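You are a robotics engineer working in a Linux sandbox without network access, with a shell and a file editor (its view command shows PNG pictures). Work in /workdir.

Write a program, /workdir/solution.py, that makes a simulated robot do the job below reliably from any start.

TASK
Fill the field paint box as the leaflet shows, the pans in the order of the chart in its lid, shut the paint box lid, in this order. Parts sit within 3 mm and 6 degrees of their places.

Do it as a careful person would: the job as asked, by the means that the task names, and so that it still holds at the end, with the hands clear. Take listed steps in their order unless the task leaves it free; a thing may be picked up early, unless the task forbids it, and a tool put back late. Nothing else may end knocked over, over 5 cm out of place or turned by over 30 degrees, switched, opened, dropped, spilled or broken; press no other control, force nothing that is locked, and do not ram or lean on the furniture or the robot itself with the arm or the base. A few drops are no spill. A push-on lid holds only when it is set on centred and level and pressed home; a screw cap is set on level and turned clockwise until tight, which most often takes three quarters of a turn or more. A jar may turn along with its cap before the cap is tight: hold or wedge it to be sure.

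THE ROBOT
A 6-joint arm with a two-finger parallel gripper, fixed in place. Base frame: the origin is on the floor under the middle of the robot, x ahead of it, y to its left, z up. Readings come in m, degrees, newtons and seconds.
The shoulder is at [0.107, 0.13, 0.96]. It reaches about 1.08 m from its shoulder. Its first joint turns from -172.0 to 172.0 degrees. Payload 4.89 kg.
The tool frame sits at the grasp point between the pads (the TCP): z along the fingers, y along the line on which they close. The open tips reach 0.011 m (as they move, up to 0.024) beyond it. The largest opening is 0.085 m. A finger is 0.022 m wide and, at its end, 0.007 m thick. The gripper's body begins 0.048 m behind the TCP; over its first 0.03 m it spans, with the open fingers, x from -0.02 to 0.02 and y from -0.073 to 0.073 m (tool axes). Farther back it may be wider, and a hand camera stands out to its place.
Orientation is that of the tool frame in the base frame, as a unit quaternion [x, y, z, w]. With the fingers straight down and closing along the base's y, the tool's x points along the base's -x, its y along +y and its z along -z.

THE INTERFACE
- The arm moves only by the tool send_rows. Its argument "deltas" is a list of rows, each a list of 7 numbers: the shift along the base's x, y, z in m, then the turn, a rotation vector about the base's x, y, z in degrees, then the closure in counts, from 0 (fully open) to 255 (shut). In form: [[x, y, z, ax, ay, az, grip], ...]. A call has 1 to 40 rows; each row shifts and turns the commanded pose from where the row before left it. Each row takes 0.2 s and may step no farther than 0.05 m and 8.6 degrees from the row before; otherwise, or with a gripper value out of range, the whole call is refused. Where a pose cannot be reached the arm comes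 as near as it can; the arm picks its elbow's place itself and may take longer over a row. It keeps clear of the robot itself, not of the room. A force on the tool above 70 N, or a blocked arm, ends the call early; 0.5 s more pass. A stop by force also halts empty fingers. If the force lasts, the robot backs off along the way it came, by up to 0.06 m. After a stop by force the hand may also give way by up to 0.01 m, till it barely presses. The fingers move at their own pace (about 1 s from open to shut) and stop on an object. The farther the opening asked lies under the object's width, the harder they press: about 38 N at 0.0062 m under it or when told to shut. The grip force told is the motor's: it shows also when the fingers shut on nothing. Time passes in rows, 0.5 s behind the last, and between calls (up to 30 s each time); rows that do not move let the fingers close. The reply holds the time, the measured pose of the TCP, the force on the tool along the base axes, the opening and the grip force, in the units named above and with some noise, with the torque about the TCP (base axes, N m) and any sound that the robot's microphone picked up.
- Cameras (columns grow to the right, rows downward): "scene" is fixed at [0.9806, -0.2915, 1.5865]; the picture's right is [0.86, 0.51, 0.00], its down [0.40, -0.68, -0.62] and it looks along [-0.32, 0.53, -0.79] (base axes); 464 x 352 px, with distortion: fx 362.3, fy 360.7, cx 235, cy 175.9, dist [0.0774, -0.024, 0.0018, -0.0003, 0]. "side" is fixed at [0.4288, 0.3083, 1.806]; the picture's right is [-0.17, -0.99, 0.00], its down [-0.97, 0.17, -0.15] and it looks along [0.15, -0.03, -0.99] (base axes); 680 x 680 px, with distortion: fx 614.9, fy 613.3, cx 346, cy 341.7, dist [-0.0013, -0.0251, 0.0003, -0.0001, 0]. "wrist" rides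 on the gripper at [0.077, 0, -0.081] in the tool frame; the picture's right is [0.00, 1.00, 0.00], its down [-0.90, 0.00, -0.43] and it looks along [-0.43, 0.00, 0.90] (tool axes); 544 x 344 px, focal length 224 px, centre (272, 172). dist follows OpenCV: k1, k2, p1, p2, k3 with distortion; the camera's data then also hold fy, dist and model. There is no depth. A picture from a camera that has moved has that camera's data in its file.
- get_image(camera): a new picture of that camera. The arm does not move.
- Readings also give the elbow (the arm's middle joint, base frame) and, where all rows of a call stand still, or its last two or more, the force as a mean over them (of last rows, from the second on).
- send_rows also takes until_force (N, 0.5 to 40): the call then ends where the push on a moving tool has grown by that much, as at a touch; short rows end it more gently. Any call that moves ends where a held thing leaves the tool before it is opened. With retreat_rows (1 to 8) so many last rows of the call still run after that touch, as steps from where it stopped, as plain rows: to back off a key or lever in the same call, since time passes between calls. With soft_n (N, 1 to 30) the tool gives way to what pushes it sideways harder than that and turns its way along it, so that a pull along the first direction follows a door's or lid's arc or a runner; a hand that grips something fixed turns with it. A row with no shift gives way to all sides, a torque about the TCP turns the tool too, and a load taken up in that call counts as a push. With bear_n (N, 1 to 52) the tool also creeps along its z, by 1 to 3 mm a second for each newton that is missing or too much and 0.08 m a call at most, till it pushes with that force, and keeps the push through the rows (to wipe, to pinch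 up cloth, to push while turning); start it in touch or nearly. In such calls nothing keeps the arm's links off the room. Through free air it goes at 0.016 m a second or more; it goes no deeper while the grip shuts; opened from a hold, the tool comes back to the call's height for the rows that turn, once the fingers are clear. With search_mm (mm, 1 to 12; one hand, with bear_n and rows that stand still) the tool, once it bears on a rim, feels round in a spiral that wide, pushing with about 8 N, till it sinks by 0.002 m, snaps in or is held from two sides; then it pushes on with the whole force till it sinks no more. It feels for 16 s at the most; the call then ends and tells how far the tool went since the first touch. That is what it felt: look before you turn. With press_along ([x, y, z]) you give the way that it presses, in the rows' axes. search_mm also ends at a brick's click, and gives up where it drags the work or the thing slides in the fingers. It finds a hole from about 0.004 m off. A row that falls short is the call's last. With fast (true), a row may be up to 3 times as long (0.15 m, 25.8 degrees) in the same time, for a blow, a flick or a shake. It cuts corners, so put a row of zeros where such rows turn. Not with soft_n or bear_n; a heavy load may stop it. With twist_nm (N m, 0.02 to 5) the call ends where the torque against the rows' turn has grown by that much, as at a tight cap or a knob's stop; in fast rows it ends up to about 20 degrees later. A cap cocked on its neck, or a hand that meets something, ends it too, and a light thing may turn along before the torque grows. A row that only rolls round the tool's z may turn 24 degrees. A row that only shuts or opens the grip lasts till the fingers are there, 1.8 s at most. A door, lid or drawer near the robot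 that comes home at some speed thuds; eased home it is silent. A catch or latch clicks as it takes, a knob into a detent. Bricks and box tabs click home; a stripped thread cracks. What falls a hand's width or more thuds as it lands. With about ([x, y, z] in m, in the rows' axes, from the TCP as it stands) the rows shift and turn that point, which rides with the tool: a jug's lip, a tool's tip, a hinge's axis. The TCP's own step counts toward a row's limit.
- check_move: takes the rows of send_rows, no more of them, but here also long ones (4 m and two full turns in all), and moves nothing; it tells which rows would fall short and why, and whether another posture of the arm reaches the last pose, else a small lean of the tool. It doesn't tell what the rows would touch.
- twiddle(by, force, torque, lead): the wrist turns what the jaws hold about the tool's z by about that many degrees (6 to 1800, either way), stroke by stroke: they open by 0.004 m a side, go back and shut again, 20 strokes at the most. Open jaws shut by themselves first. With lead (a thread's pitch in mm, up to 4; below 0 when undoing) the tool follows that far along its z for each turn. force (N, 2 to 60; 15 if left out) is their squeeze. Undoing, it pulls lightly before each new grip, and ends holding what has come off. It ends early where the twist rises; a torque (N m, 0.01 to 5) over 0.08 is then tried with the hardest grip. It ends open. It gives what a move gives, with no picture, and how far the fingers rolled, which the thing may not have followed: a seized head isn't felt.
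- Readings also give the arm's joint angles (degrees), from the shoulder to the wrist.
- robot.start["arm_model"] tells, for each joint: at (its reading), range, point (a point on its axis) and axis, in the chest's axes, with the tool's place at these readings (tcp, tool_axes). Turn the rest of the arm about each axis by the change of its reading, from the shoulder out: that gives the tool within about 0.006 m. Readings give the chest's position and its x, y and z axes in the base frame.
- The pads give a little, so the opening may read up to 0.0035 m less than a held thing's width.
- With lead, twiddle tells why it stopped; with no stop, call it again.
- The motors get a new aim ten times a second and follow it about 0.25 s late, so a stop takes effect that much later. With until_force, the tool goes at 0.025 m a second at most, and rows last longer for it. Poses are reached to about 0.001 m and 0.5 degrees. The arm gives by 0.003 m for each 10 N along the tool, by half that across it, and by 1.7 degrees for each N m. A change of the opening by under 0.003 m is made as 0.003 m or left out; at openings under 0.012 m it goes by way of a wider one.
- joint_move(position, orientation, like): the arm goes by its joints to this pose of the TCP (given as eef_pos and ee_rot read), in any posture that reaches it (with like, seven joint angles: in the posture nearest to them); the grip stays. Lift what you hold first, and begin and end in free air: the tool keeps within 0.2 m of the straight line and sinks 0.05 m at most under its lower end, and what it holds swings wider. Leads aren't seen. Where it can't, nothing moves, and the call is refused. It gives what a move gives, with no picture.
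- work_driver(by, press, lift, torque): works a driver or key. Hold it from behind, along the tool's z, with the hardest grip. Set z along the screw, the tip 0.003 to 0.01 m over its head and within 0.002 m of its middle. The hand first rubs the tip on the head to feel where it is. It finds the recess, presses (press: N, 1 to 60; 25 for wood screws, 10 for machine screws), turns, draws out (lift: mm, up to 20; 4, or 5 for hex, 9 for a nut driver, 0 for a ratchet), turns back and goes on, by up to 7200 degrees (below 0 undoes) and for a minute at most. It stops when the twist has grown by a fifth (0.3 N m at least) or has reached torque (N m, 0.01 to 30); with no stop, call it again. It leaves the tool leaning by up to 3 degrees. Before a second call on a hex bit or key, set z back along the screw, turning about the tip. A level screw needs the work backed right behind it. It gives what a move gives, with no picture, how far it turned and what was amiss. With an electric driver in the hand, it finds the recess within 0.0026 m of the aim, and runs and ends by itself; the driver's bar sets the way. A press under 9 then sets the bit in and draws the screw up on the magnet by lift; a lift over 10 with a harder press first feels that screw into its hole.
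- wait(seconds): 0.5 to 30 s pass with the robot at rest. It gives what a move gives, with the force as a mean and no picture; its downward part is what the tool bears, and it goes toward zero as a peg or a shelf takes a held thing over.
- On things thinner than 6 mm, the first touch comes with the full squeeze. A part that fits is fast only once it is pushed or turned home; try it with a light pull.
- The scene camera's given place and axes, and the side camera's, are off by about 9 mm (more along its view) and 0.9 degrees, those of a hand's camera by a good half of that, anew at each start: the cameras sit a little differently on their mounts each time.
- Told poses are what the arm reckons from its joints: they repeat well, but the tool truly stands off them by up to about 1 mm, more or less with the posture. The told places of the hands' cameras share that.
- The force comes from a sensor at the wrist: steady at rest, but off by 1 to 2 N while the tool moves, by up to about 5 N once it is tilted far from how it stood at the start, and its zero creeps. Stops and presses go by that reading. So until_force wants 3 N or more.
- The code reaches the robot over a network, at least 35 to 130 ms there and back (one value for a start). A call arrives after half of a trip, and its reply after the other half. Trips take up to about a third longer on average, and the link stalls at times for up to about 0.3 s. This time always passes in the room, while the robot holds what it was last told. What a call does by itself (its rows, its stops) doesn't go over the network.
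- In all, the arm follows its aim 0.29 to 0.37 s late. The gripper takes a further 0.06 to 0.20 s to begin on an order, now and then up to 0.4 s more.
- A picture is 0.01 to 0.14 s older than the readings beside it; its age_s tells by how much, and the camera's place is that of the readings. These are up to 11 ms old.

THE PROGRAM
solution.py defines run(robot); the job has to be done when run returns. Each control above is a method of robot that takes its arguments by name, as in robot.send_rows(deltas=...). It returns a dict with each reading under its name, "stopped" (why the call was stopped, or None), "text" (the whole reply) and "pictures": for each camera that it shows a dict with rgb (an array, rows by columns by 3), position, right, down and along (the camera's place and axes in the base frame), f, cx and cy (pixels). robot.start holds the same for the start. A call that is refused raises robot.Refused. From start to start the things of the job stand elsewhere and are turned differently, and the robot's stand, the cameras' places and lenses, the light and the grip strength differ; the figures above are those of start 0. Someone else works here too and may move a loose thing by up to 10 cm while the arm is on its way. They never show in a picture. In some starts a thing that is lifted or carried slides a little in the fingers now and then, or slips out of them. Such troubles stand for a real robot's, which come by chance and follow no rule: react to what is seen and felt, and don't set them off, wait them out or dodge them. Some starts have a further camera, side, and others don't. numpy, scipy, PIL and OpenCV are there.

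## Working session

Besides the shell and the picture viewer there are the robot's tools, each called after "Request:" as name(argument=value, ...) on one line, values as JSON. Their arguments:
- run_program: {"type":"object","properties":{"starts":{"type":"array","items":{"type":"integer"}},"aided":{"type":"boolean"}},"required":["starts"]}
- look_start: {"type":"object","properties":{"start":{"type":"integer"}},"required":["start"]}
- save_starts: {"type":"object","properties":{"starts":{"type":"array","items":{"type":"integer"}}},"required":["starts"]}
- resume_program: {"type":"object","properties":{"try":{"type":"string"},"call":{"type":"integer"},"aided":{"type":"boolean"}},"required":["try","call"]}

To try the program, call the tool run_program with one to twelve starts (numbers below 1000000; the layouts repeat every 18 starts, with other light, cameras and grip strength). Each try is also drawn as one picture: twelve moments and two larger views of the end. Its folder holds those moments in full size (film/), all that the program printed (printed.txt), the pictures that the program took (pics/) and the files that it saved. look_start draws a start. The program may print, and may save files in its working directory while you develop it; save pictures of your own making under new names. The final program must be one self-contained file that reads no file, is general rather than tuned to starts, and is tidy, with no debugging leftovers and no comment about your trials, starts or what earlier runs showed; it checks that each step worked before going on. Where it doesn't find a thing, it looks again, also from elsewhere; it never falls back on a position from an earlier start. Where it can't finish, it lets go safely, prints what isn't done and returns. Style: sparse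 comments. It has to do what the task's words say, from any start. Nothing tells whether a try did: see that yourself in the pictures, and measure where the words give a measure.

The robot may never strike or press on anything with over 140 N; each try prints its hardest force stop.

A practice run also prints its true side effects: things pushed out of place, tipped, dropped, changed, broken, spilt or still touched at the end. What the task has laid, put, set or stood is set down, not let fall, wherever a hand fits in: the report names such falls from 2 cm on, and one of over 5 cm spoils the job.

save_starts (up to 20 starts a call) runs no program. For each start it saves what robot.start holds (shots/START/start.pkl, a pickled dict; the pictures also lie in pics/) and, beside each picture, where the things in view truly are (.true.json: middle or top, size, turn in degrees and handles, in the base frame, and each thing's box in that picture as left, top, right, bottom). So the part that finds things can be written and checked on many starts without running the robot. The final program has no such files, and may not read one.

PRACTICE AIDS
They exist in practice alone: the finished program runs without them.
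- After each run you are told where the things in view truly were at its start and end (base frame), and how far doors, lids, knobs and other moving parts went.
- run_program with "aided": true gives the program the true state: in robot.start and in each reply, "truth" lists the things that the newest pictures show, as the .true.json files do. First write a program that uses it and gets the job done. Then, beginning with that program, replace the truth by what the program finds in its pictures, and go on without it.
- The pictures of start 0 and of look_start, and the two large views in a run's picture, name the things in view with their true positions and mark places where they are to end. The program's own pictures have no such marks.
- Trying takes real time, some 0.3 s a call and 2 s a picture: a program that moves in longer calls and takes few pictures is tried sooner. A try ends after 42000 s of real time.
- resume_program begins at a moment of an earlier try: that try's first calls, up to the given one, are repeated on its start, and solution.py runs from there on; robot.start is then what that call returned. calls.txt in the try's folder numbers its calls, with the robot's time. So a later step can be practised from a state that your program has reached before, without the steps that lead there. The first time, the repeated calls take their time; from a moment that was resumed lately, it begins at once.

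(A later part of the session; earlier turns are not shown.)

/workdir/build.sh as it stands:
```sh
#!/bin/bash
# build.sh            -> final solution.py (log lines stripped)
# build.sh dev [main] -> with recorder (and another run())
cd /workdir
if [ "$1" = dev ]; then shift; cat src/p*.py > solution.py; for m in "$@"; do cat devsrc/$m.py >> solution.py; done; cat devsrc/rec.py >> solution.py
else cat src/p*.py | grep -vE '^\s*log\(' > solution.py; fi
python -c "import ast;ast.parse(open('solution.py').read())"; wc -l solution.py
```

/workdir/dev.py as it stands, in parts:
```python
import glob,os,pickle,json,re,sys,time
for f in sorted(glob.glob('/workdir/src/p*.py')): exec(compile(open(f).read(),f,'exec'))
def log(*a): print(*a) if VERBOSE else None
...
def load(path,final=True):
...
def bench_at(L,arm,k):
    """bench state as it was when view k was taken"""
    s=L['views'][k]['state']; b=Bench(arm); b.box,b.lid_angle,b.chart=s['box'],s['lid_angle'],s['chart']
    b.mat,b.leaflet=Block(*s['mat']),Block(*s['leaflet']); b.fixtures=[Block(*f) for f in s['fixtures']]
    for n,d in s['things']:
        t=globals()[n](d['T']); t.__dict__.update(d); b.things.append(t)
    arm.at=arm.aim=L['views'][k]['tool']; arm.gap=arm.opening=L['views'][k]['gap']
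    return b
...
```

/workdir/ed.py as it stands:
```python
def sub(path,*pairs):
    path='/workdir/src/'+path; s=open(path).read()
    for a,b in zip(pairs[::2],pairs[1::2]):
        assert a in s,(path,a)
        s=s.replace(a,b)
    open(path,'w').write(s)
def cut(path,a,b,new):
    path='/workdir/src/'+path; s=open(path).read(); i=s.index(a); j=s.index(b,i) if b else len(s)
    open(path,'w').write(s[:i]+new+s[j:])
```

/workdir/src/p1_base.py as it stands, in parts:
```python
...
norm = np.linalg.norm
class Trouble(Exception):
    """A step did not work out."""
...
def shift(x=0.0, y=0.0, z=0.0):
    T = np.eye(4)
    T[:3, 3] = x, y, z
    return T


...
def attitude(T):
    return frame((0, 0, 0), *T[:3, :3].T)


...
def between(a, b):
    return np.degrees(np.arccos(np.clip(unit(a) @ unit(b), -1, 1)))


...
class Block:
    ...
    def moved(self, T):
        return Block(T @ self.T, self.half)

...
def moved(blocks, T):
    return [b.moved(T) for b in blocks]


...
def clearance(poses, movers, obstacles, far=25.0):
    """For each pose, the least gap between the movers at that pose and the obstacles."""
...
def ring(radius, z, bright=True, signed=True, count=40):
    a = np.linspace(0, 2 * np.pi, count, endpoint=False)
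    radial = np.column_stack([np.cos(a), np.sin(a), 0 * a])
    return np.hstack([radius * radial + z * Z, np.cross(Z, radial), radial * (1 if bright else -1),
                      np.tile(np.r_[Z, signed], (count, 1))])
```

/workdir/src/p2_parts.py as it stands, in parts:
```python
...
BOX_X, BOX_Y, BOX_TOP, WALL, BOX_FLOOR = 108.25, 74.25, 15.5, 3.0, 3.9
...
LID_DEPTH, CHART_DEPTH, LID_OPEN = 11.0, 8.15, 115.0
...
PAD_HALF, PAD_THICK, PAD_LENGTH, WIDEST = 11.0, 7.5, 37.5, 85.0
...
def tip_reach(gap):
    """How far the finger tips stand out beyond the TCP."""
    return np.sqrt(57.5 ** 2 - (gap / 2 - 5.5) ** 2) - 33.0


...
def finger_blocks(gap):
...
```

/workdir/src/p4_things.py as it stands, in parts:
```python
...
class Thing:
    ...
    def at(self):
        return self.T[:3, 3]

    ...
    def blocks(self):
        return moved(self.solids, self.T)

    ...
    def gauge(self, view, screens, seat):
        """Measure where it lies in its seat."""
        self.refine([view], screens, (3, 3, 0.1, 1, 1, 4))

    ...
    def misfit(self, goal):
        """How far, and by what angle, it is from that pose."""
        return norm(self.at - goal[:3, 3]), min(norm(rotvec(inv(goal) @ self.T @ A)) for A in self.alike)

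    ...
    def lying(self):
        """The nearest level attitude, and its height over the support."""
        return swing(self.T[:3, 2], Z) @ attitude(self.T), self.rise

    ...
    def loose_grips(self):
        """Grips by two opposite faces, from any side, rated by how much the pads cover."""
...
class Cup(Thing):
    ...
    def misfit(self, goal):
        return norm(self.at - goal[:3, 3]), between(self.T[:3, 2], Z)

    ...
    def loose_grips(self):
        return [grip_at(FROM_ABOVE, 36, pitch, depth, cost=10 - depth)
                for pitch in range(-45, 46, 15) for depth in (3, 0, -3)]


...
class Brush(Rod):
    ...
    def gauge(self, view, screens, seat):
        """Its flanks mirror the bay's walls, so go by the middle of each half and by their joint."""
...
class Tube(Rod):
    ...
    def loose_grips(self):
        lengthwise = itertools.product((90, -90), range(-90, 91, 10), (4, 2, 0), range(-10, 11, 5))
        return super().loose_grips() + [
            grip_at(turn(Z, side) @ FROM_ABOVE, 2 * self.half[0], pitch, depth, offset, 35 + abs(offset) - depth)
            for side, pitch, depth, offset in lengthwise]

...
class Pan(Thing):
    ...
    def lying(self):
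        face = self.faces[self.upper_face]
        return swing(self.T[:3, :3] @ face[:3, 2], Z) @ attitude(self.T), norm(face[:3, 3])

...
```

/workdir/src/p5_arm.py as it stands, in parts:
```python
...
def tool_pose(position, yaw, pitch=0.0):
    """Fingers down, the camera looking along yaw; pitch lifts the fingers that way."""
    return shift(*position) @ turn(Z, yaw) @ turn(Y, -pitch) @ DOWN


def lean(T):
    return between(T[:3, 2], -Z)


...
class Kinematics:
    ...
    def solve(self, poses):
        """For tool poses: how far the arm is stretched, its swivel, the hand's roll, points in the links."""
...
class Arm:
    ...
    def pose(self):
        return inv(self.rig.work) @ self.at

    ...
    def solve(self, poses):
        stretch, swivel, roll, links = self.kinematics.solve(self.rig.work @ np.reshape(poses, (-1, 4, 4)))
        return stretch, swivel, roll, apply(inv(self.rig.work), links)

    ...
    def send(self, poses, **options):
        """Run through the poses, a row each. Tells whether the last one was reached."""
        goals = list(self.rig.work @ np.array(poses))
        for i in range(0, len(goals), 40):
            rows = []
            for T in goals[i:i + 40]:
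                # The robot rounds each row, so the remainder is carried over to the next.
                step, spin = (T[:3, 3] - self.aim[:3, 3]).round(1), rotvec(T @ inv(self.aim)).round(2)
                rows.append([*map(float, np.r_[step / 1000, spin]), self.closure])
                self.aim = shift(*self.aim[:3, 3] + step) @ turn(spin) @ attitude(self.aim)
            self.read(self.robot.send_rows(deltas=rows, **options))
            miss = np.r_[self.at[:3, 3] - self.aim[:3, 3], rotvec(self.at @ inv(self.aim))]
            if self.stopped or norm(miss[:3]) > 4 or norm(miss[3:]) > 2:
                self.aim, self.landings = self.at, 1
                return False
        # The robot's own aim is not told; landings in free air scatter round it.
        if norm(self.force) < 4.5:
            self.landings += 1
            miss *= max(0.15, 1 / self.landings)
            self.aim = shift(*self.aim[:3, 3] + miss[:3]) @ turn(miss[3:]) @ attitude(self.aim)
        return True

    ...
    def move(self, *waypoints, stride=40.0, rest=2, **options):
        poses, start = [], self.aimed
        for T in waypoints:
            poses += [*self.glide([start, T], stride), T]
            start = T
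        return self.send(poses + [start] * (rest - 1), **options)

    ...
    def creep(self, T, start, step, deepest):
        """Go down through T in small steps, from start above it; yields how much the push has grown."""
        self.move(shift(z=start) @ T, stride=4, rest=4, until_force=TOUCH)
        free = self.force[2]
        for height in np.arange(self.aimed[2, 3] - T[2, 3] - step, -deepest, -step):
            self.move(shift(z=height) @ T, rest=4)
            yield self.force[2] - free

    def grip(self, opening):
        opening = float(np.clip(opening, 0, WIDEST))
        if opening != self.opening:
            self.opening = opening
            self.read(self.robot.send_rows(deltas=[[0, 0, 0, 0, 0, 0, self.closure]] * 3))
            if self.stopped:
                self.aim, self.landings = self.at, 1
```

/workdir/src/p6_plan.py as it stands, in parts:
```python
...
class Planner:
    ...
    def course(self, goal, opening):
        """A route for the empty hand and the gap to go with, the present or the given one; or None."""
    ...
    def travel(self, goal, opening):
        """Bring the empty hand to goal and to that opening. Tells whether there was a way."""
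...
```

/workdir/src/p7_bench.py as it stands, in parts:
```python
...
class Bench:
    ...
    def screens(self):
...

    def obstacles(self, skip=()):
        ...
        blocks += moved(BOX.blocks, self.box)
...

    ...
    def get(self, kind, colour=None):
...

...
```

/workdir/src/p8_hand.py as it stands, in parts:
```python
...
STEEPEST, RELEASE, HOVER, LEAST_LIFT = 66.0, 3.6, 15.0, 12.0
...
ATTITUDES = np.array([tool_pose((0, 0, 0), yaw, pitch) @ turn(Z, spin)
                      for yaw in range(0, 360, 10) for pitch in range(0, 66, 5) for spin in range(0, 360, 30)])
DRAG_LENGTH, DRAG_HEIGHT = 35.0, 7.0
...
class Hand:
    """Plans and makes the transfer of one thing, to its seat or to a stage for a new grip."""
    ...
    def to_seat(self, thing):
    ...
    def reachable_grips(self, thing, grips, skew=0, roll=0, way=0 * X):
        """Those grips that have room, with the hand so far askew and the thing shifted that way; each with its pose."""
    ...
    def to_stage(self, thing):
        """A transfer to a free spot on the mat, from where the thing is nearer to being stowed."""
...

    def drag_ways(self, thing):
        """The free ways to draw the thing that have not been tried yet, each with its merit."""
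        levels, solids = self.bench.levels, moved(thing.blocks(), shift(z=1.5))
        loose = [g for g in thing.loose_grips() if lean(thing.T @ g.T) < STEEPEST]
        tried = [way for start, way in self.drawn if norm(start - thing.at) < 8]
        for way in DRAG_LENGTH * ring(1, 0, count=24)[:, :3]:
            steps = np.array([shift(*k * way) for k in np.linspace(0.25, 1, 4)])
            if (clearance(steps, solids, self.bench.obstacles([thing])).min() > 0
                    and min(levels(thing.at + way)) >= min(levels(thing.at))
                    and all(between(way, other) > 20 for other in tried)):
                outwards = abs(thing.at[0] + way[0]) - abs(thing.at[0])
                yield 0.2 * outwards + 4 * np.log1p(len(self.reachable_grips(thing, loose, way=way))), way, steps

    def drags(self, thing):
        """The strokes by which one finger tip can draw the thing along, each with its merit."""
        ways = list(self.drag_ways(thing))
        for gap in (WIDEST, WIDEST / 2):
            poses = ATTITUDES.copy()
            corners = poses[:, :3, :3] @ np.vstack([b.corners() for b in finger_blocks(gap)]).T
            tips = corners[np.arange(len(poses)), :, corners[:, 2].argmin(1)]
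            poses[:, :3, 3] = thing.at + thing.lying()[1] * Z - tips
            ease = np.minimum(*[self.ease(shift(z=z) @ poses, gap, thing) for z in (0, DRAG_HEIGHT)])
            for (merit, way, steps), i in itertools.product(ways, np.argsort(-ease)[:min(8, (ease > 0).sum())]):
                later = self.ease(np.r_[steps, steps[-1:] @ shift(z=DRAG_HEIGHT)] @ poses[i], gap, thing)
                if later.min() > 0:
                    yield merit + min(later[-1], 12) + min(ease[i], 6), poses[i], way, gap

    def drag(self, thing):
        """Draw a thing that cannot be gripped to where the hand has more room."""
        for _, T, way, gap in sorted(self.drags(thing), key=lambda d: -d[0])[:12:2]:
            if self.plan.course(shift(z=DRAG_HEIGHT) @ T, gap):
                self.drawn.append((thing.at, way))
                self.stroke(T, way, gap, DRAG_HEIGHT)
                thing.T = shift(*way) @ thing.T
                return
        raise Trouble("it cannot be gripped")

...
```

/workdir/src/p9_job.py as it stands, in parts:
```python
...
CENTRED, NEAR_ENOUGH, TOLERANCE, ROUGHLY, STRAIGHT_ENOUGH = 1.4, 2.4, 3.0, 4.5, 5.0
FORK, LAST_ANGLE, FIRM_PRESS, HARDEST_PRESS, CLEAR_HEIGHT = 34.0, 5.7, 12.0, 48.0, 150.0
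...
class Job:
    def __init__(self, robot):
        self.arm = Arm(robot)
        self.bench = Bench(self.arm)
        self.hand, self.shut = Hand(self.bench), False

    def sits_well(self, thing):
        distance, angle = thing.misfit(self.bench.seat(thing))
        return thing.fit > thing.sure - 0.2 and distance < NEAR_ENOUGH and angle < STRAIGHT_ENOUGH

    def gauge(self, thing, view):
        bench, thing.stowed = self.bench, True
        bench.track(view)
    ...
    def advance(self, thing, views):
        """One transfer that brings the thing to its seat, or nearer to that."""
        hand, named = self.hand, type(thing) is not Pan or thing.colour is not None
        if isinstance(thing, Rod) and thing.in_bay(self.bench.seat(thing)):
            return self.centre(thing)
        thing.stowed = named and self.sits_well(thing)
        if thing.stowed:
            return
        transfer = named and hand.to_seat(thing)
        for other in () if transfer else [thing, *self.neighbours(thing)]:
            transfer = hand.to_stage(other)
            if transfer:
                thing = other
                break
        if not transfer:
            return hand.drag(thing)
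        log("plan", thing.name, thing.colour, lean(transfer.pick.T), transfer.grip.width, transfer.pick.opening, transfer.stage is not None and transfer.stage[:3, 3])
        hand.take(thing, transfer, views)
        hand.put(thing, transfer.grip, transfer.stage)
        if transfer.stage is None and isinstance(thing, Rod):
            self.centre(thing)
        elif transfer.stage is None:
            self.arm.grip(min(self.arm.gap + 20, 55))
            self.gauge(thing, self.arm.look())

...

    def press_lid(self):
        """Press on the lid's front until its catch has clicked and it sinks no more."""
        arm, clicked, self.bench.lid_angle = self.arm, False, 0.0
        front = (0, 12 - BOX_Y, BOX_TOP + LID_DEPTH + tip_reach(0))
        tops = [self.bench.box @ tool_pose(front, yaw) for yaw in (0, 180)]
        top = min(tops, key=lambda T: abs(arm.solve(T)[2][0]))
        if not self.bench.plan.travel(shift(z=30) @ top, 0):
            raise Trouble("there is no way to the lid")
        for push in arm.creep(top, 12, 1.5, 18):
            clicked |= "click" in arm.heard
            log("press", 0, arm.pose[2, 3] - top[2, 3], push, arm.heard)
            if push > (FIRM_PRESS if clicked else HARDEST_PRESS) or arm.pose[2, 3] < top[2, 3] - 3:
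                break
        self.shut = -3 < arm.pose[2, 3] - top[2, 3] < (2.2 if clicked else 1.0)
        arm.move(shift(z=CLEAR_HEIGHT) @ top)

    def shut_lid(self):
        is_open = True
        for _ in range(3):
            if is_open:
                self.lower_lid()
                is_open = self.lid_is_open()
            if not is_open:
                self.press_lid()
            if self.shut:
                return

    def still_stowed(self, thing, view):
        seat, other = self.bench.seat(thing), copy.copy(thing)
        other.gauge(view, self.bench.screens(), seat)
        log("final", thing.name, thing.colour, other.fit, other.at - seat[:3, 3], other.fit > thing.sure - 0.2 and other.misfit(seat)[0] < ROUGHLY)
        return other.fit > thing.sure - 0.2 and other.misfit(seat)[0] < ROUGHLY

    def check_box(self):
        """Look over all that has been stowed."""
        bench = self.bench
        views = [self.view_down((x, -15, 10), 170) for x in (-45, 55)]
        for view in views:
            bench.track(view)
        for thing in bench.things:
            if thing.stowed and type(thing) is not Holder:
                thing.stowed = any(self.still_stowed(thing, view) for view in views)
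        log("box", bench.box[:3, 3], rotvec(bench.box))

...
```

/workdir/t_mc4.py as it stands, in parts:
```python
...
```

```bash
cd /workdir && cat > /tmp/e5.py <<'EOF'
import sys; sys.path.insert(0,'/workdir')
from ed import *
sub('p5_arm.py','''            if self.stopped or norm(miss[:3]) > 4 or norm(miss[3:]) > 2:
''','''            give = 1 + norm(self.force) / 10
            if self.stopped or norm(miss[:3]) > 4 * give or norm(miss[3:]) > 2 * give:
''')
sub('p4_things.py','(4, 2, 0), range(-10, 11, 5))','(4, 2, 0), (0, 5, -5, 10, -10, 12, -12))')
sub('p9_job.py','''        self.hand, self.shut = Hand(self.bench), False
''','''        self.hand, self.shut, self.placings = Hand(self.bench), False, collections.Counter()
''',
'''    def sits_well(self, thing):
        distance, angle = thing.misfit(self.bench.seat(thing))
        return thing.fit > thing.sure - 0.2 and distance < NEAR_ENOUGH and angle < STRAIGHT_ENOUGH
''','''    def sits_well(self, thing):
        """The cup and the sponge have wide bays, so more is asked of them at first."""
        distance, angle = thing.misfit(self.bench.seat(thing))
        allowed = CENTRED + 0.3 * self.placings[type(thing)] if type(thing) in (Cup, Sponge) else NEAR_ENOUGH
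        return thing.fit > thing.sure - 0.2 and distance < min(allowed, NEAR_ENOUGH) and angle < STRAIGHT_ENOUGH
''',
'''        if transfer.stage is None and isinstance(thing, Rod):
''','''        self.placings[type(thing)] += transfer.stage is None
        if transfer.stage is None and isinstance(thing, Rod):
''',
'''any(self.still_stowed(thing, view) for view in views)''','''self.still_stowed(thing, views)''')
cut('p9_job.py','''    def still_stowed(self''','''    def check_box(self):''','''    def still_stowed(self, thing, views):
        seat = self.bench.seat(thing)
        for view in sorted(views, key=lambda v: norm(v.eye - thing.at)):
            other = copy.copy(thing)
            other.gauge(view, self.bench.screens(), seat)
            log("final", thing.name, thing.colour, other.fit, other.at - seat[:3, 3], other.fit > thing.sure - 0.2 and other.misfit(seat)[0] < ROUGHLY)
            if other.fit > thing.sure - 0.2:
                return other.misfit(seat)[0] < ROUGHLY
        return False

''')
cut('p8_hand.py','''    def drag_ways(self, thing):''','''    def drag(self, thing):''','''    def drag_ways(self, thing):
        """The free ways to draw the thing that have not been tried yet, each with its merit."""
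        levels, solids = self.bench.levels, moved(thing.blocks(), shift(z=1.5))
        loose = [g for g in thing.loose_grips() if lean(thing.T @ g.T) < STEEPEST]
        tried = [way for start, way in self.drawn if norm(start - thing.at) < 8]
        for way in DRAG_LENGTH * ring(1, 0, count=24)[:, :3]:
            steps = np.array([shift(*k * way) for k in np.linspace(0.25, 1, 4)])
            if (clearance(steps, solids, self.bench.obstacles([thing])).min() > 0
                    and min(levels(thing.at + way)) >= min(levels(thing.at))
                    and all(between(way, other) > 20 for other in tried)):
                merit = 0.2 * (abs(thing.at[0] + way[0]) - abs(thing.at[0]))
                merit += 4 * np.log1p(len(self.reachable_grips(thing, loose, way=way)))
                # A tip that is drawn across a rod slips off it.
                yield merit - isinstance(thing, Rod) * norm(np.cross(way, thing.T[:3, 0])), way, steps

    def drags(self, thing):
        """The strokes by which one finger tip can draw the thing along, each with its merit."""
        ways = list(self.drag_ways(thing))
        for gap in (WIDEST, WIDEST / 2):
            poses = ATTITUDES.copy()
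            corners = poses[:, :3, :3] @ np.vstack([b.corners() for b in finger_blocks(gap)]).T
            tips = corners[np.arange(len(poses)), :, corners[:, 2].argmin(1)]
            poses[:, :3, 3] = thing.at + thing.lying()[1] * Z - tips
            ease = np.minimum(*[self.ease(shift(z=z) @ poses, gap, thing) for z in (0, DRAG_HEIGHT)])
            best = np.argsort(-ease)[:min(300, (ease > 0).sum())]
            for merit, way, steps in ways if len(best) else ():
                at_end = self.ease(shift(*way + DRAG_HEIGHT * Z) @ poses[best], gap, thing)
                merits = merit + np.minimum(at_end, 12) + np.minimum(ease[best], 6)
                for i in np.argsort(-merits)[:4]:
                    if at_end[i] > 0 and self.ease(steps @ poses[best[i]], gap, thing).min() > 0:
                        yield merits[i], poses[best[i]], way, gap

''')
EOF
python /tmp/e5.py && cat > /tmp/d5.py <<'EOF'
from dev import *
for r,k in (('021_start21',125),('021_start21',141),('022_start39',129),('022_start39',139)):
    L,arm,V=load(r)
    b=bench_at(L,arm,k); h=Hand(b)
    t=b.get(Tube)
    if k!=139: t.T=shift(257.9,211.2,-3.1)@attitude(t.T)
    tr=h.to_stage(t); print(r,k,t.at,tr and (round(lean(tr.pick.T)),tr.grip.width,tr.grip.cost,tr.pick.opening))
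    if k in(125,129):
        t0=time.time(); D=sorted(h.drags(t),key=lambda d:-d[0]); print(len(D),time.time()-t0)
        for m,T,w,g in D[:6:2]: print('  ',round(m,1),T[:3,3],round(lean(T)),w,g,bool(h.plan.course(shift(z=7)@T,g)))
L,arm,V=load('022_start23'); b=bench_at(L,arm,141); h=Hand(b)
for k in (Sponge,Cup):
    t=b.get(k); t.stowed=False; tr=h.to_seat(t); print(t.at,tr and (lean(tr.pick.T),tr.pick.opening)); t.stowed=True
EOF
timeout 400 python - < /tmp/d5.py | cut -c1-250; timeout 170 python t_mc4.py tube:25 tube:38 behind:16
```

```text
021_start21 125 [257.9 211.2  -3.1] (19, np.float64(71.0), 43, np.float64(77.0))
56 4.853193998336792
   17.7 [207.9  216.51  17.53] 25 [24.75 24.75  0.  ] 85.0 True
   17.7 [291.39 227.04  39.91] 35 [24.75 24.75  0.  ] 85.0 True
   17.7 [277.68 202.48  34.16] 30 [24.75 24.75  0.  ] 42.5 True
021_start21 141 [257.9 211.2  -3.1] (26, np.float64(71.0), 43, np.float64(77.0))
022_start39 129 [257.9 211.2  -3.1] (19, np.float64(71.0), 43, np.float64(87.0))
72 5.478660821914673
   27.8 [295.82 189.45  31.73] 35 [30.31 17.5   0.  ] 85.0 True
   27.8 [291.39 227.04  39.91] 35 [30.31 17.5   0.  ] 85.0 True
   27.8 [250.28 217.95  39.52] 40 [30.31 17.5   0.  ] 42.5 True
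022_start39 139 [258.56 210.2   -3.52] (22, np.float64(71.0), 43, np.float64(87.0))
[ 80.64 -17.61  12.63] (np.float64(0.26812512153649287), 54)
[83.27 42.87 13.02] (np.float64(1.6694645321096229), 52)
tube:25 8 [120. 128.   7.]   drag [ 25. -25.] gap 85.0 lean 45 out True  GRIP 13s
tube:38 1 [185. 194.   7.]   drag [-25. -25.] gap 85.0 lean 60 out True  GRIP 6s
behind:16 8 [ -9. 163.   6.]   drag [-25.  25.] gap 85.0 lean 20 out True  GRIP 17s
```

```bash
cd /workdir && cat > devsrc/exp2.py <<'EOF'


# ---- dev experiment: force a second placement of cup and sponge; drag the far tube before gripping it
_sits, _to_stage = Job.sits_well, Hand.to_stage


def _sits_well(self, thing):
    return _sits(self, thing) and not (type(thing) in (Cup, Sponge) and self.placings[type(thing)] < 2)


def _stage(self, thing):
    if type(thing) is Tube and not self.drawn and thing.at[1] > 200:
        return None
    return _to_stage(self, thing)


Job.sits_well, Hand.to_stage = _sits_well, _stage
EOF
./build.sh dev exp2
```

```text
2432 solution.py
```

Request:
run_program(starts=[39], aided=true)

```text
start 39: the program ran to its end; ended at 1238 s after 618 calls; force stops 0; side effects: none; picture: runs/023_start39/film.png
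truly, at the start (base frame, m): pan holder middle [0.578, 0.549, 0.768], turned -45.0 degrees; paint pan middle [0.467, 0.444, 0.757], turned -45.0 degrees; paint pan middle [0.876, 0.244, 0.757], turned 65.0 degrees; paint pan middle [0.709, 0.493, 0.757], turned -6.0 degrees; paint pan middle [0.518, 0.289, 0.757], turned -130.0 degrees; paint pan middle [0.785, 0.037, 0.757], turned 22.0 degrees; paint pan middle [0.419, 0.416, 0.757], turned 146.0 degrees; paint pan middle [0.773, 0.115, 0.757], turned 47.0 degrees; paint pan middle [0.288, 0.521, 0.746], turned -139.0 degrees; paint pan middle [0.762, 0.204, 0.757], turned -144.0 degrees; paint pan middle [0.503, 0.38, 0.757], turned 25.0 degrees; paint pan middle [0.46, 0.503, 0.757], turned -45.0 degrees; paint pan middle [0.92, 0.172, 0.757], turned 97.0 degrees; travel brush middle [0.931, 0.238, 0.762], turned -45.0 degrees; gouache tube middle [0.991, 0.266, 0.747], turned -34.0 degrees; small sponge middle [0.845, -0.028, 0.748], turned -43.0 degrees
truly, at the end (base frame, m): pan holder middle [0.652, 0.323, 0.764], turned -45.0 degrees; paint pan middle [0.627, 0.39, 0.764], turned -45.0 degrees; paint pan middle [0.645, 0.372, 0.764], turned 135.0 degrees; paint pan middle [0.664, 0.353, 0.764], turned 135.0 degrees; paint pan middle [0.682, 0.334, 0.764], turned -45.0 degrees; paint pan middle [0.7, 0.317, 0.764], turned -45.0 degrees; paint pan middle [0.719, 0.298, 0.764], turned 135.0 degrees; paint pan middle [0.584, 0.348, 0.764], turned 135.0 degrees; paint pan middle [0.603, 0.329, 0.764], turned -45.0 degrees; paint pan middle [0.621, 0.311, 0.764], turned -45.0 degrees; paint pan middle [0.64, 0.293, 0.764], turned -44.0 degrees; paint pan middle [0.659, 0.274, 0.764], turned -45.0 degrees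; paint pan middle [0.677, 0.256, 0.764], turned 135.0 degrees; travel brush middle [0.586, 0.287, 0.761], turned -45.0 degrees; gouache tube middle [0.661, 0.212, 0.761], turned -45.0 degrees; small sponge middle [0.705, 0.227, 0.763], turned -45.0 degrees
The box is filled and shut.
cpu 160 calls 618 views 152
```

```bash
cd /workdir && timeout 200 python verdict.py 023 | cut -c1-200; grep -E "==|plan|TROUBLE|stroke|verify|press" runs/023_start39/log.txt | grep -A60 "== water cup" | cut -c1-130
```

```text
39  holder [-0.7 -0.6] z13.0 0 sponge [-1.  -0.2] z12.0 0 brush [-0.5  0.5] z10.0 0 tube [-0.9  0.5] z10.0 0 | pans 12 max [ 1.1  1.  13.   1.   0. ]
c391 v106 == water cup None (None [-200.0 27.1 9.0] 0.86 2 True 0.00)
c391 v106 plan water cup None 0.00 36 52 False
c408 v110 verify 0.88 [0.4 -0.1 0.0] (0.43 1.14)
c413 v112 == water cup None (None [84.1 42.0 12.9] 0.78 2 True 0.00)
c413 v112 plan water cup None 0.00 36 46 False
c434 v116 verify 0.85 [-0.4 -0.2 0.2] (0.50 0.84)
c439 v118 == sponge None (None [361.9 -99.7 -2.5] 0.94 2 True 0.00)
c439 v118 plan sponge None 0.00 44 60 False
c457 v122 verify 1.00 [0.5 0.2 0.3] (0.65 0.53)
c462 v124 == sponge None (None [83.7 -17.5 12.4] 0.99 2 True 0.00)
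c462 v124 plan sponge None 0.00 44 54 False
c479 v128 verify 1.00 [-0.0 -0.2 0.1] (0.22 0.45)
c484 v130 == brush None (None [235.1 149.5 11.3] 0.91 2 False 0.56)
c484 v130 plan brush None 0.56 11.00 27.00 False
c504 v134 verify 1.00 [-0.5 0.6 -0.0] (0.75 0.00)
c508 v136 == paint tube None (None [258.0 211.2 -3.2] 0.85 2 False 41.74)
c521 v136 stroke [30.3 17.5 0.0] -1.53 [-0.7 -1.0 2.2] 85.00 35.00
c528 v138 == paint tube None (None [273.4 212.0 -4.7] 0.88 2 False 2.75)
c528 v138 plan paint tube None 18.49 71.00 87.00 [260.0 50.0 6.0]
c548 v143 == paint tube None (None [260.3 50.5 5.6] 0.99 2 False 2.46)
c548 v143 plan paint tube None 2.46 14.00 30.00 False
c569 v147 verify 1.00 [-1.7 0.1 0.2] (1.69 0.54)
c585 v147 stroke [1.7 0.0 0.0] -1.02 [-0.2 0.7 2.4] 0 0.21
c591 v148 verify 1.00 [-0.3 -0.3 0.1] (0.45 1.12)
c608 v151 press 0 10.94 0.05 
c609 v151 press 0 8.94 0.13 
c610 v151 press 0 7.74 -0.22 
c611 v151 press 0 6.44 1.67 
c612 v151 press 0 5.94 3.98 
c613 v151 press 0 5.64 6.94 
c614 v151 press 0 5.14 9.46 
c615 v151 press 0 4.54 11.82 
c616 v151 press 0 4.14 13.97 
c617 v151 press 0 1.94 12.36 click
```

```bash
cd /workdir && cat > /tmp/e6.py <<'EOF'
import sys; sys.path.insert(0,'/workdir')
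from ed import *
cut('p9_job.py','''    def press_lid(self):''','''    def shut_lid(self):''','''    def press_lid(self):
        """Press on the lid's front until its catch has clicked and it sinks no more; feel that it stays down."""
        arm, clicked, height, self.bench.lid_angle = self.arm, False, HOVER, 0.0
        front = (0, 12 - BOX_Y, BOX_TOP + LID_DEPTH + tip_reach(0))
        tops = [self.bench.box @ tool_pose(front, yaw) for yaw in (0, 180)]
        top = min(tops, key=lambda T: abs(arm.solve(T)[2][0]))
        if not self.bench.plan.travel(shift(z=30) @ top, 0):
            raise Trouble("there is no way to the lid")
        for push in arm.creep(top, 11, 1.0, 18):
            clicked |= "click" in arm.heard
            before, height = height, arm.pose[2, 3] - top[2, 3]
            log("press", 0, height, push, arm.heard)
            if height < -3 or push > (FIRM_PRESS if clicked and before - height < 0.5 else HARDEST_PRESS):
                break
        arm.move(shift(z=9) @ top, stride=4)
        touched = any(push > 2.5 for push in arm.creep(top, 9, 1.0, 5))
        self.shut = touched and abs(arm.pose[2, 3] - top[2, 3]) < 2.5
        log("feel", touched, arm.pose[2, 3] - top[2, 3], arm.force)
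        arm.move(shift(z=CLEAR_HEIGHT) @ top)

''')
EOF
python /tmp/e6.py; ./build.sh dev
```

```text
2419 solution.py
```

Request:
run_program(starts=[57,23,20,31], aided=true)

```text
start 57: the program ran to its end; ended at 1141 s after 539 calls; force stops 0; side effects: none; picture: runs/024_start57/film.png
truly, at the start (base frame, m): pan holder middle [0.578, 0.549, 0.768], turned -45.0 degrees; paint pan middle [0.467, 0.444, 0.757], turned -45.0 degrees; paint pan middle [0.876, 0.244, 0.757], turned 65.0 degrees; paint pan middle [0.709, 0.493, 0.757], turned -6.0 degrees; paint pan middle [0.518, 0.289, 0.757], turned -130.0 degrees; paint pan middle [0.785, 0.037, 0.757], turned 22.0 degrees; paint pan middle [0.419, 0.416, 0.757], turned 146.0 degrees; paint pan middle [0.773, 0.115, 0.757], turned 47.0 degrees; paint pan middle [0.288, 0.521, 0.746], turned -139.0 degrees; paint pan middle [0.762, 0.204, 0.757], turned -144.0 degrees; paint pan middle [0.503, 0.38, 0.757], turned 25.0 degrees; paint pan middle [0.46, 0.503, 0.757], turned -45.0 degrees; paint pan middle [0.92, 0.172, 0.757], turned 97.0 degrees; travel brush middle [0.931, 0.238, 0.762], turned -45.0 degrees; gouache tube middle [0.991, 0.266, 0.747], turned -34.0 degrees; small sponge middle [0.845, -0.028, 0.748], turned -43.0 degrees
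truly, at the end (base frame, m): pan holder middle [0.652, 0.324, 0.764], turned -45.0 degrees; paint pan middle [0.627, 0.391, 0.764], turned -45.0 degrees; paint pan middle [0.645, 0.372, 0.764], turned 135.0 degrees; paint pan middle [0.664, 0.354, 0.764], turned 135.0 degrees; paint pan middle [0.683, 0.335, 0.764], turned -45.0 degrees; paint pan middle [0.7, 0.317, 0.764], turned -45.0 degrees; paint pan middle [0.719, 0.299, 0.764], turned 135.0 degrees; paint pan middle [0.584, 0.348, 0.764], turned 135.0 degrees; paint pan middle [0.603, 0.33, 0.764], turned -45.0 degrees; paint pan middle [0.621, 0.311, 0.764], turned -45.0 degrees; paint pan middle [0.64, 0.293, 0.764], turned -44.0 degrees; paint pan middle [0.659, 0.275, 0.764], turned -45.0 degrees; paint pan middle [0.677, 0.256, 0.764], turned 136.0 degrees; travel brush middle [0.586, 0.287, 0.761], turned -45.0 degrees; gouache tube middle [0.662, 0.211, 0.761], turned -45.0 degrees; small sponge middle [0.706, 0.227, 0.763], turned -45.0 degrees
The box is filled and shut.
cpu 122 calls 539 views 139

start 23: the program ran to its end; ended at 1353 s after 646 calls; force stops 0; side effects: none; picture: runs/024_start23/film.png
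truly, at the start (base frame, m): pan holder middle [0.472, 0.655, 0.768], turned -45.0 degrees; paint pan middle [0.343, 0.655, 0.757], turned -143.0 degrees; paint pan middle [0.673, 0.25, 0.757], turned -105.0 degrees; paint pan middle [0.382, 0.433, 0.757], turned -72.0 degrees; paint pan middle [0.48, 0.309, 0.757], turned -135.0 degrees; paint pan middle [0.945, 0.235, 0.746], turned -43.0 degrees; paint pan middle [0.221, 0.572, 0.752], turned 64.0 degrees; paint pan middle [0.81, 0.299, 0.757], turned -145.0 degrees; paint pan middle [0.36, 0.493, 0.757], turned 78.0 degrees; paint pan middle [0.688, 0.494, 0.757], turned 46.0 degrees; paint pan middle [0.61, 0.629, 0.757], turned -173.0 degrees; paint pan middle [0.274, 0.601, 0.757], turned -125.0 degrees; paint pan middle [0.843, 0.112, 0.746], turned -38.0 degrees; travel brush middle [0.825, 0.344, 0.762], turned -45.0 degrees; gouache tube middle [0.732, 0.289, 0.757], turned -26.0 degrees; small sponge middle [0.92, 0.335, 0.757], turned 102.0 degrees
truly, at the end (base frame, m): pan holder middle [0.546, 0.43, 0.764], turned -45.0 degrees; paint pan middle [0.521, 0.497, 0.764], turned -45.0 degrees; paint pan middle [0.54, 0.478, 0.764], turned -45.0 degrees; paint pan middle [0.558, 0.46, 0.764], turned -45.0 degrees; paint pan middle [0.577, 0.442, 0.764], turned -45.0 degrees; paint pan middle [0.595, 0.423, 0.764], turned -45.0 degrees; paint pan middle [0.614, 0.404, 0.764], turned -45.0 degrees; paint pan middle [0.479, 0.455, 0.764], turned -46.0 degrees; paint pan middle [0.498, 0.436, 0.764], turned 136.0 degrees; paint pan middle [0.535, 0.399, 0.764], turned 135.0 degrees; paint pan middle [0.553, 0.381, 0.764], turned 135.0 degrees; paint pan middle [0.571, 0.363, 0.764], turned -45.0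 degrees; travel brush middle [0.481, 0.393, 0.761], turned -45.0 degrees; gouache tube middle [0.555, 0.318, 0.761], turned -46.0 degrees; small sponge middle [0.599, 0.334, 0.763], turned -45.0 degrees; water cup middle [0.642, 0.376, 0.764], turned -77.0 degrees
The box is filled and shut.
cpu 185 calls 646 views 164

start 20: the program ran to its end; ended at 1203 s after 576 calls; force stops 0; side effects: none; picture: runs/024_start20/film.png
truly, at the start (base frame, m): pan holder middle [0.436, 0.62, 0.768], turned -45.0 degrees; paint pan middle [0.226, 0.626, 0.746], turned -150.0 degrees; paint pan middle [0.569, 0.102, 0.752], turned 112.0 degrees; paint pan middle [0.506, 0.534, 0.757], turned 164.0 degrees; paint pan middle [0.573, 0.223, 0.757], turned -87.0 degrees; paint pan middle [0.771, 0.075, 0.746], turned 55.0 degrees; paint pan middle [0.164, 0.585, 0.746], turned 176.0 degrees; paint pan middle [0.742, 0.221, 0.757], turned 157.0 degrees; paint pan middle [0.325, 0.477, 0.757], turned -90.0 degrees; paint pan middle [0.741, 0.482, 0.746], turned -138.0 degrees; paint pan middle [0.563, 0.552, 0.757], turned -36.0 degrees; paint pan middle [0.363, 0.546, 0.757], turned 74.0 degrees; paint pan middle [0.763, 0.175, 0.757], turned 105.0 degrees; travel brush middle [0.79, 0.309, 0.762], turned -45.0 degrees; gouache tube middle [0.681, 0.262, 0.757], turned -156.0 degrees; small sponge middle [0.812, 0.141, 0.748], turned -15.0 degrees
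truly, at the end (base frame, m): pan holder middle [0.51, 0.394, 0.764], turned -45.0 degrees; paint pan middle [0.485, 0.461, 0.764], turned -45.0 degrees; paint pan middle [0.504, 0.442, 0.764], turned 135.0 degrees; paint pan middle [0.522, 0.424, 0.764], turned 135.0 degrees; paint pan middle [0.541, 0.406, 0.764], turned -44.0 degrees; paint pan middle [0.559, 0.388, 0.764], turned 135.0 degrees; paint pan middle [0.577, 0.369, 0.764], turned 135.0 degrees; paint pan middle [0.443, 0.419, 0.764], turned 134.0 degrees; paint pan middle [0.462, 0.4, 0.764], turned -45.0 degrees; paint pan middle [0.48, 0.382, 0.764], turned -45.0 degrees; paint pan middle [0.498, 0.364, 0.764], turned -46.0 degrees; paint pan middle [0.517, 0.345, 0.764], turned -45.0 degrees; paint pan middle [0.536, 0.327, 0.764], turned 135.0 degrees; travel brush middle [0.446, 0.358, 0.761], turned -45.0 degrees; gouache tube middle [0.52, 0.283, 0.761], turned -46.0 degrees; small sponge middle [0.565, 0.299, 0.763], turned -45.0 degrees
The box is filled and shut.
cpu 131 calls 576 views 143

start 31: the program ran to its end; ended at 1057 s after 509 calls; force stops 0; side effects: none; picture: runs/024_start31/film.png
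truly, at the start (base frame, m): pan holder middle [0.542, 0.514, 0.768], turned -45.0 degrees; paint pan middle [0.42, 0.57, 0.75], turned -68.0 degrees; paint pan middle [0.771, 0.079, 0.757], turned -103.0 degrees; paint pan middle [0.479, 0.354, 0.757], turned 109.0 degrees; paint pan middle [0.582, 0.141, 0.757], turned -28.0 degrees; paint pan middle [0.817, -0.121, 0.746], turned -175.0 degrees; paint pan middle [0.255, 0.489, 0.746], turned -148.0 degrees; paint pan middle [0.902, 0.26, 0.757], turned 83.0 degrees; paint pan middle [0.392, 0.34, 0.757], turned 103.0 degrees; paint pan middle [0.845, 0.279, 0.757], turned 121.0 degrees; paint pan middle [0.43, 0.291, 0.757], turned 66.0 degrees; paint pan middle [0.302, 0.515, 0.746], turned 86.0 degrees; paint pan middle [0.779, 0.003, 0.757], turned -64.0 degrees; travel brush middle [0.896, 0.203, 0.762], turned -45.0 degrees; gouache tube middle [0.826, 0.149, 0.757], turned 84.0 degrees; small sponge middle [0.856, -0.042, 0.748], turned -9.0 degrees
truly, at the end (base frame, m): pan holder middle [0.616, 0.289, 0.764], turned -45.0 degrees; paint pan middle [0.591, 0.356, 0.764], turned -45.0 degrees; paint pan middle [0.609, 0.337, 0.764], turned -46.0 degrees; paint pan middle [0.628, 0.318, 0.764], turned 135.0 degrees; paint pan middle [0.646, 0.3, 0.764], turned -43.0 degrees; paint pan middle [0.665, 0.281, 0.764], turned 135.0 degrees; paint pan middle [0.683, 0.264, 0.764], turned 135.0 degrees; paint pan middle [0.549, 0.313, 0.764], turned 135.0 degrees; paint pan middle [0.567, 0.294, 0.764], turned 136.0 degrees; paint pan middle [0.585, 0.277, 0.764], turned 135.0 degrees; paint pan middle [0.623, 0.24, 0.764], turned -45.0 degrees; paint pan middle [0.641, 0.221, 0.764], turned -45.0 degrees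; travel brush middle [0.551, 0.251, 0.761], turned -45.0 degrees; gouache tube middle [0.626, 0.177, 0.761], turned -45.0 degrees; small sponge middle [0.67, 0.192, 0.763], turned -45.0 degrees; water cup middle [0.713, 0.235, 0.764], turned -76.0 degrees
The box is filled and shut.
cpu 109 calls 509 views 132
```

```bash
cd /workdir; timeout 200 python rep.py 024 2>&1 | cut -c1-170 | grep -v " final "; timeout 200 python verdict.py 024 2>&1 | cut -c1-200; for d in runs/024_start*; do grep -E "press|feel" $d/log.txt | tail -5 | cut -d' ' -f3- | tr '\n' ';'; echo; done; grep -h "== paint tube" -A1 runs/024_start57/log.txt | cut -c1-120
```

```text
--- 024_start20 The box is filled and shut. | cpu 131 calls 576 views 143
   looks 21 | [0.9 1.0 -0.4] [-0.3 0.3 -0.3] [0.5 -0.8 0.0] [0.4 0.2 -0.2] | lid ('0.47', '13.05', True) ['[0.6 -0.1 0.5] [-0.1 -0.0 -0.1]']
     v85 pan8 slid
--- 024_start23 The box is filled and shut. | cpu 185 calls 646 views 164
   looks 28 | [1.9 0.8 -0.4] [-0.2 -0.8 -0.4] [1.0 -0.4 0.0] [-0.3 0.7 0.1] | lid ('0.13', '13.89', True) ['[-0.0 0.6 0.3] [-0.2 -0.2 -0.0]']
     c209 v62 pan6: a move was cut short (stopped in row 18: the hel
     c482 v130 sponge: the grip did not hold
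     c523 v140 sponge: a move was cut short (stopped in row 9: the held
--- 024_start31 The box is filled and shut. | cpu 109 calls 509 views 132
   looks 19 | [1.7 0.8 -0.0] [0.8 -0.9 -0.1] [1.0 -0.7 0.0] [0.2 0.2 -0.2] | lid ('0.38', '13.57', True) ['[0.1 0.4 0.2] [-0.2 -0.1 -0.0]']
     v27 pan0 slid
--- 024_start57 The box is filled and shut. | cpu 122 calls 539 views 139
   looks 21 | [-0.7 0.0 -0.0] [-0.7 0.0 -0.0] [1.6 0.2 -0.2] [0.0 -0.4 0.0] [1.1 0.3 -0.1] | lid ('0.53', '13.31', True) ['[-0.1 -0.2 0.4] [-0.2 -0.1 0.0]']
20  holder [0.  0.1] z13.0 0 sponge [-1.   1.2] z12.0 0 brush [0.9 0.5] z10.0 0 tube [0.5 0.5] z10.0 -1 | pans 12 max [ 1.1  1.  13.   1.   0. ]
23  holder [0.  0.1] z13.0 0 sponge [-1.  -0.2] z12.0 0 brush [-0.5  0.5] z10.0 0 tube [-0.9  0.5] z10.0 -1 | pans 12 max [ 1.1  0.4 13.   1.   0. ]
31  holder [0.  0.1] z13.0 0 sponge [-0.3  0.5] z12.0 0 brush [0.9 0.5] z10.0 0 tube [-0.2  1.2] z10.0 0 | pans 12 max [ 1.1  0.4 13.   2.   0. ]
57  holder [-1.4  0.1] z13.0 0 sponge [-0.3  0.5] z12.0 0 brush [-0.5  0.5] z10.0 0 tube [0.5 0.5] z10.0 0 | pans 12 max [ 1.1  1.  13.   0.   0. ]
press 0 1.77 7.93 click;press 0 0.57 8.49 ;press 0 0.47 10.57 ;press 0 0.47 13.05 ;feel True 0.47 [-3.6 -1.3 5.3];
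press 0 1.63 10.87 click;press 0 1.33 10.77 ;press 0 0.13 11.98 ;press 0 0.13 13.89 ;feel True 0.33 [-0.8 -0.5 4.8];
press 0 1.98 8.77 click;press 0 0.58 8.36 ;press 0 0.48 10.99 ;press 0 0.38 13.57 ;feel True 0.48 [-1.4 -0.6 4.5];
press 0 4.13 13.97 ;press 0 1.43 11.98 click;press 0 0.63 12.28 ;press 0 0.53 13.31 ;feel True 0.53 [1.1 -0.9 4.8];
c452 v124 == paint tube None (None [258.6 210.4 -2.9] 0.83 2 False 43.64)
c452 v124 plan paint tube None 16.39 71.00 87.00 [260.0 50.0 6.0]
--
c471 v129 == paint tube None (None [259.5 50.1 5.5] 0.99 2 False 2.59)
c471 v129 plan paint tube None 2.59 14.00 30.00 False
```

```bash
cd /workdir && ./build.sh && grep -c "truth\|pickle\|open(" solution.py; grep -n "open(" solution.py; awk 'length>120' solution.py | wc -l; md5sum solution.py; cp solution.py /workdir/final_candidate1.py; ls runs/024_start20
```

```text
2298 solution.py
2
2208:    def lid_is_open(self):
2240:                is_open = self.lid_is_open()
0
43a19865cea6f9dd6bc4a7429714f597  solution.py
calls.txt
film
film.png
log.pkl
log.txt
pics
printed.txt
solution.py
```

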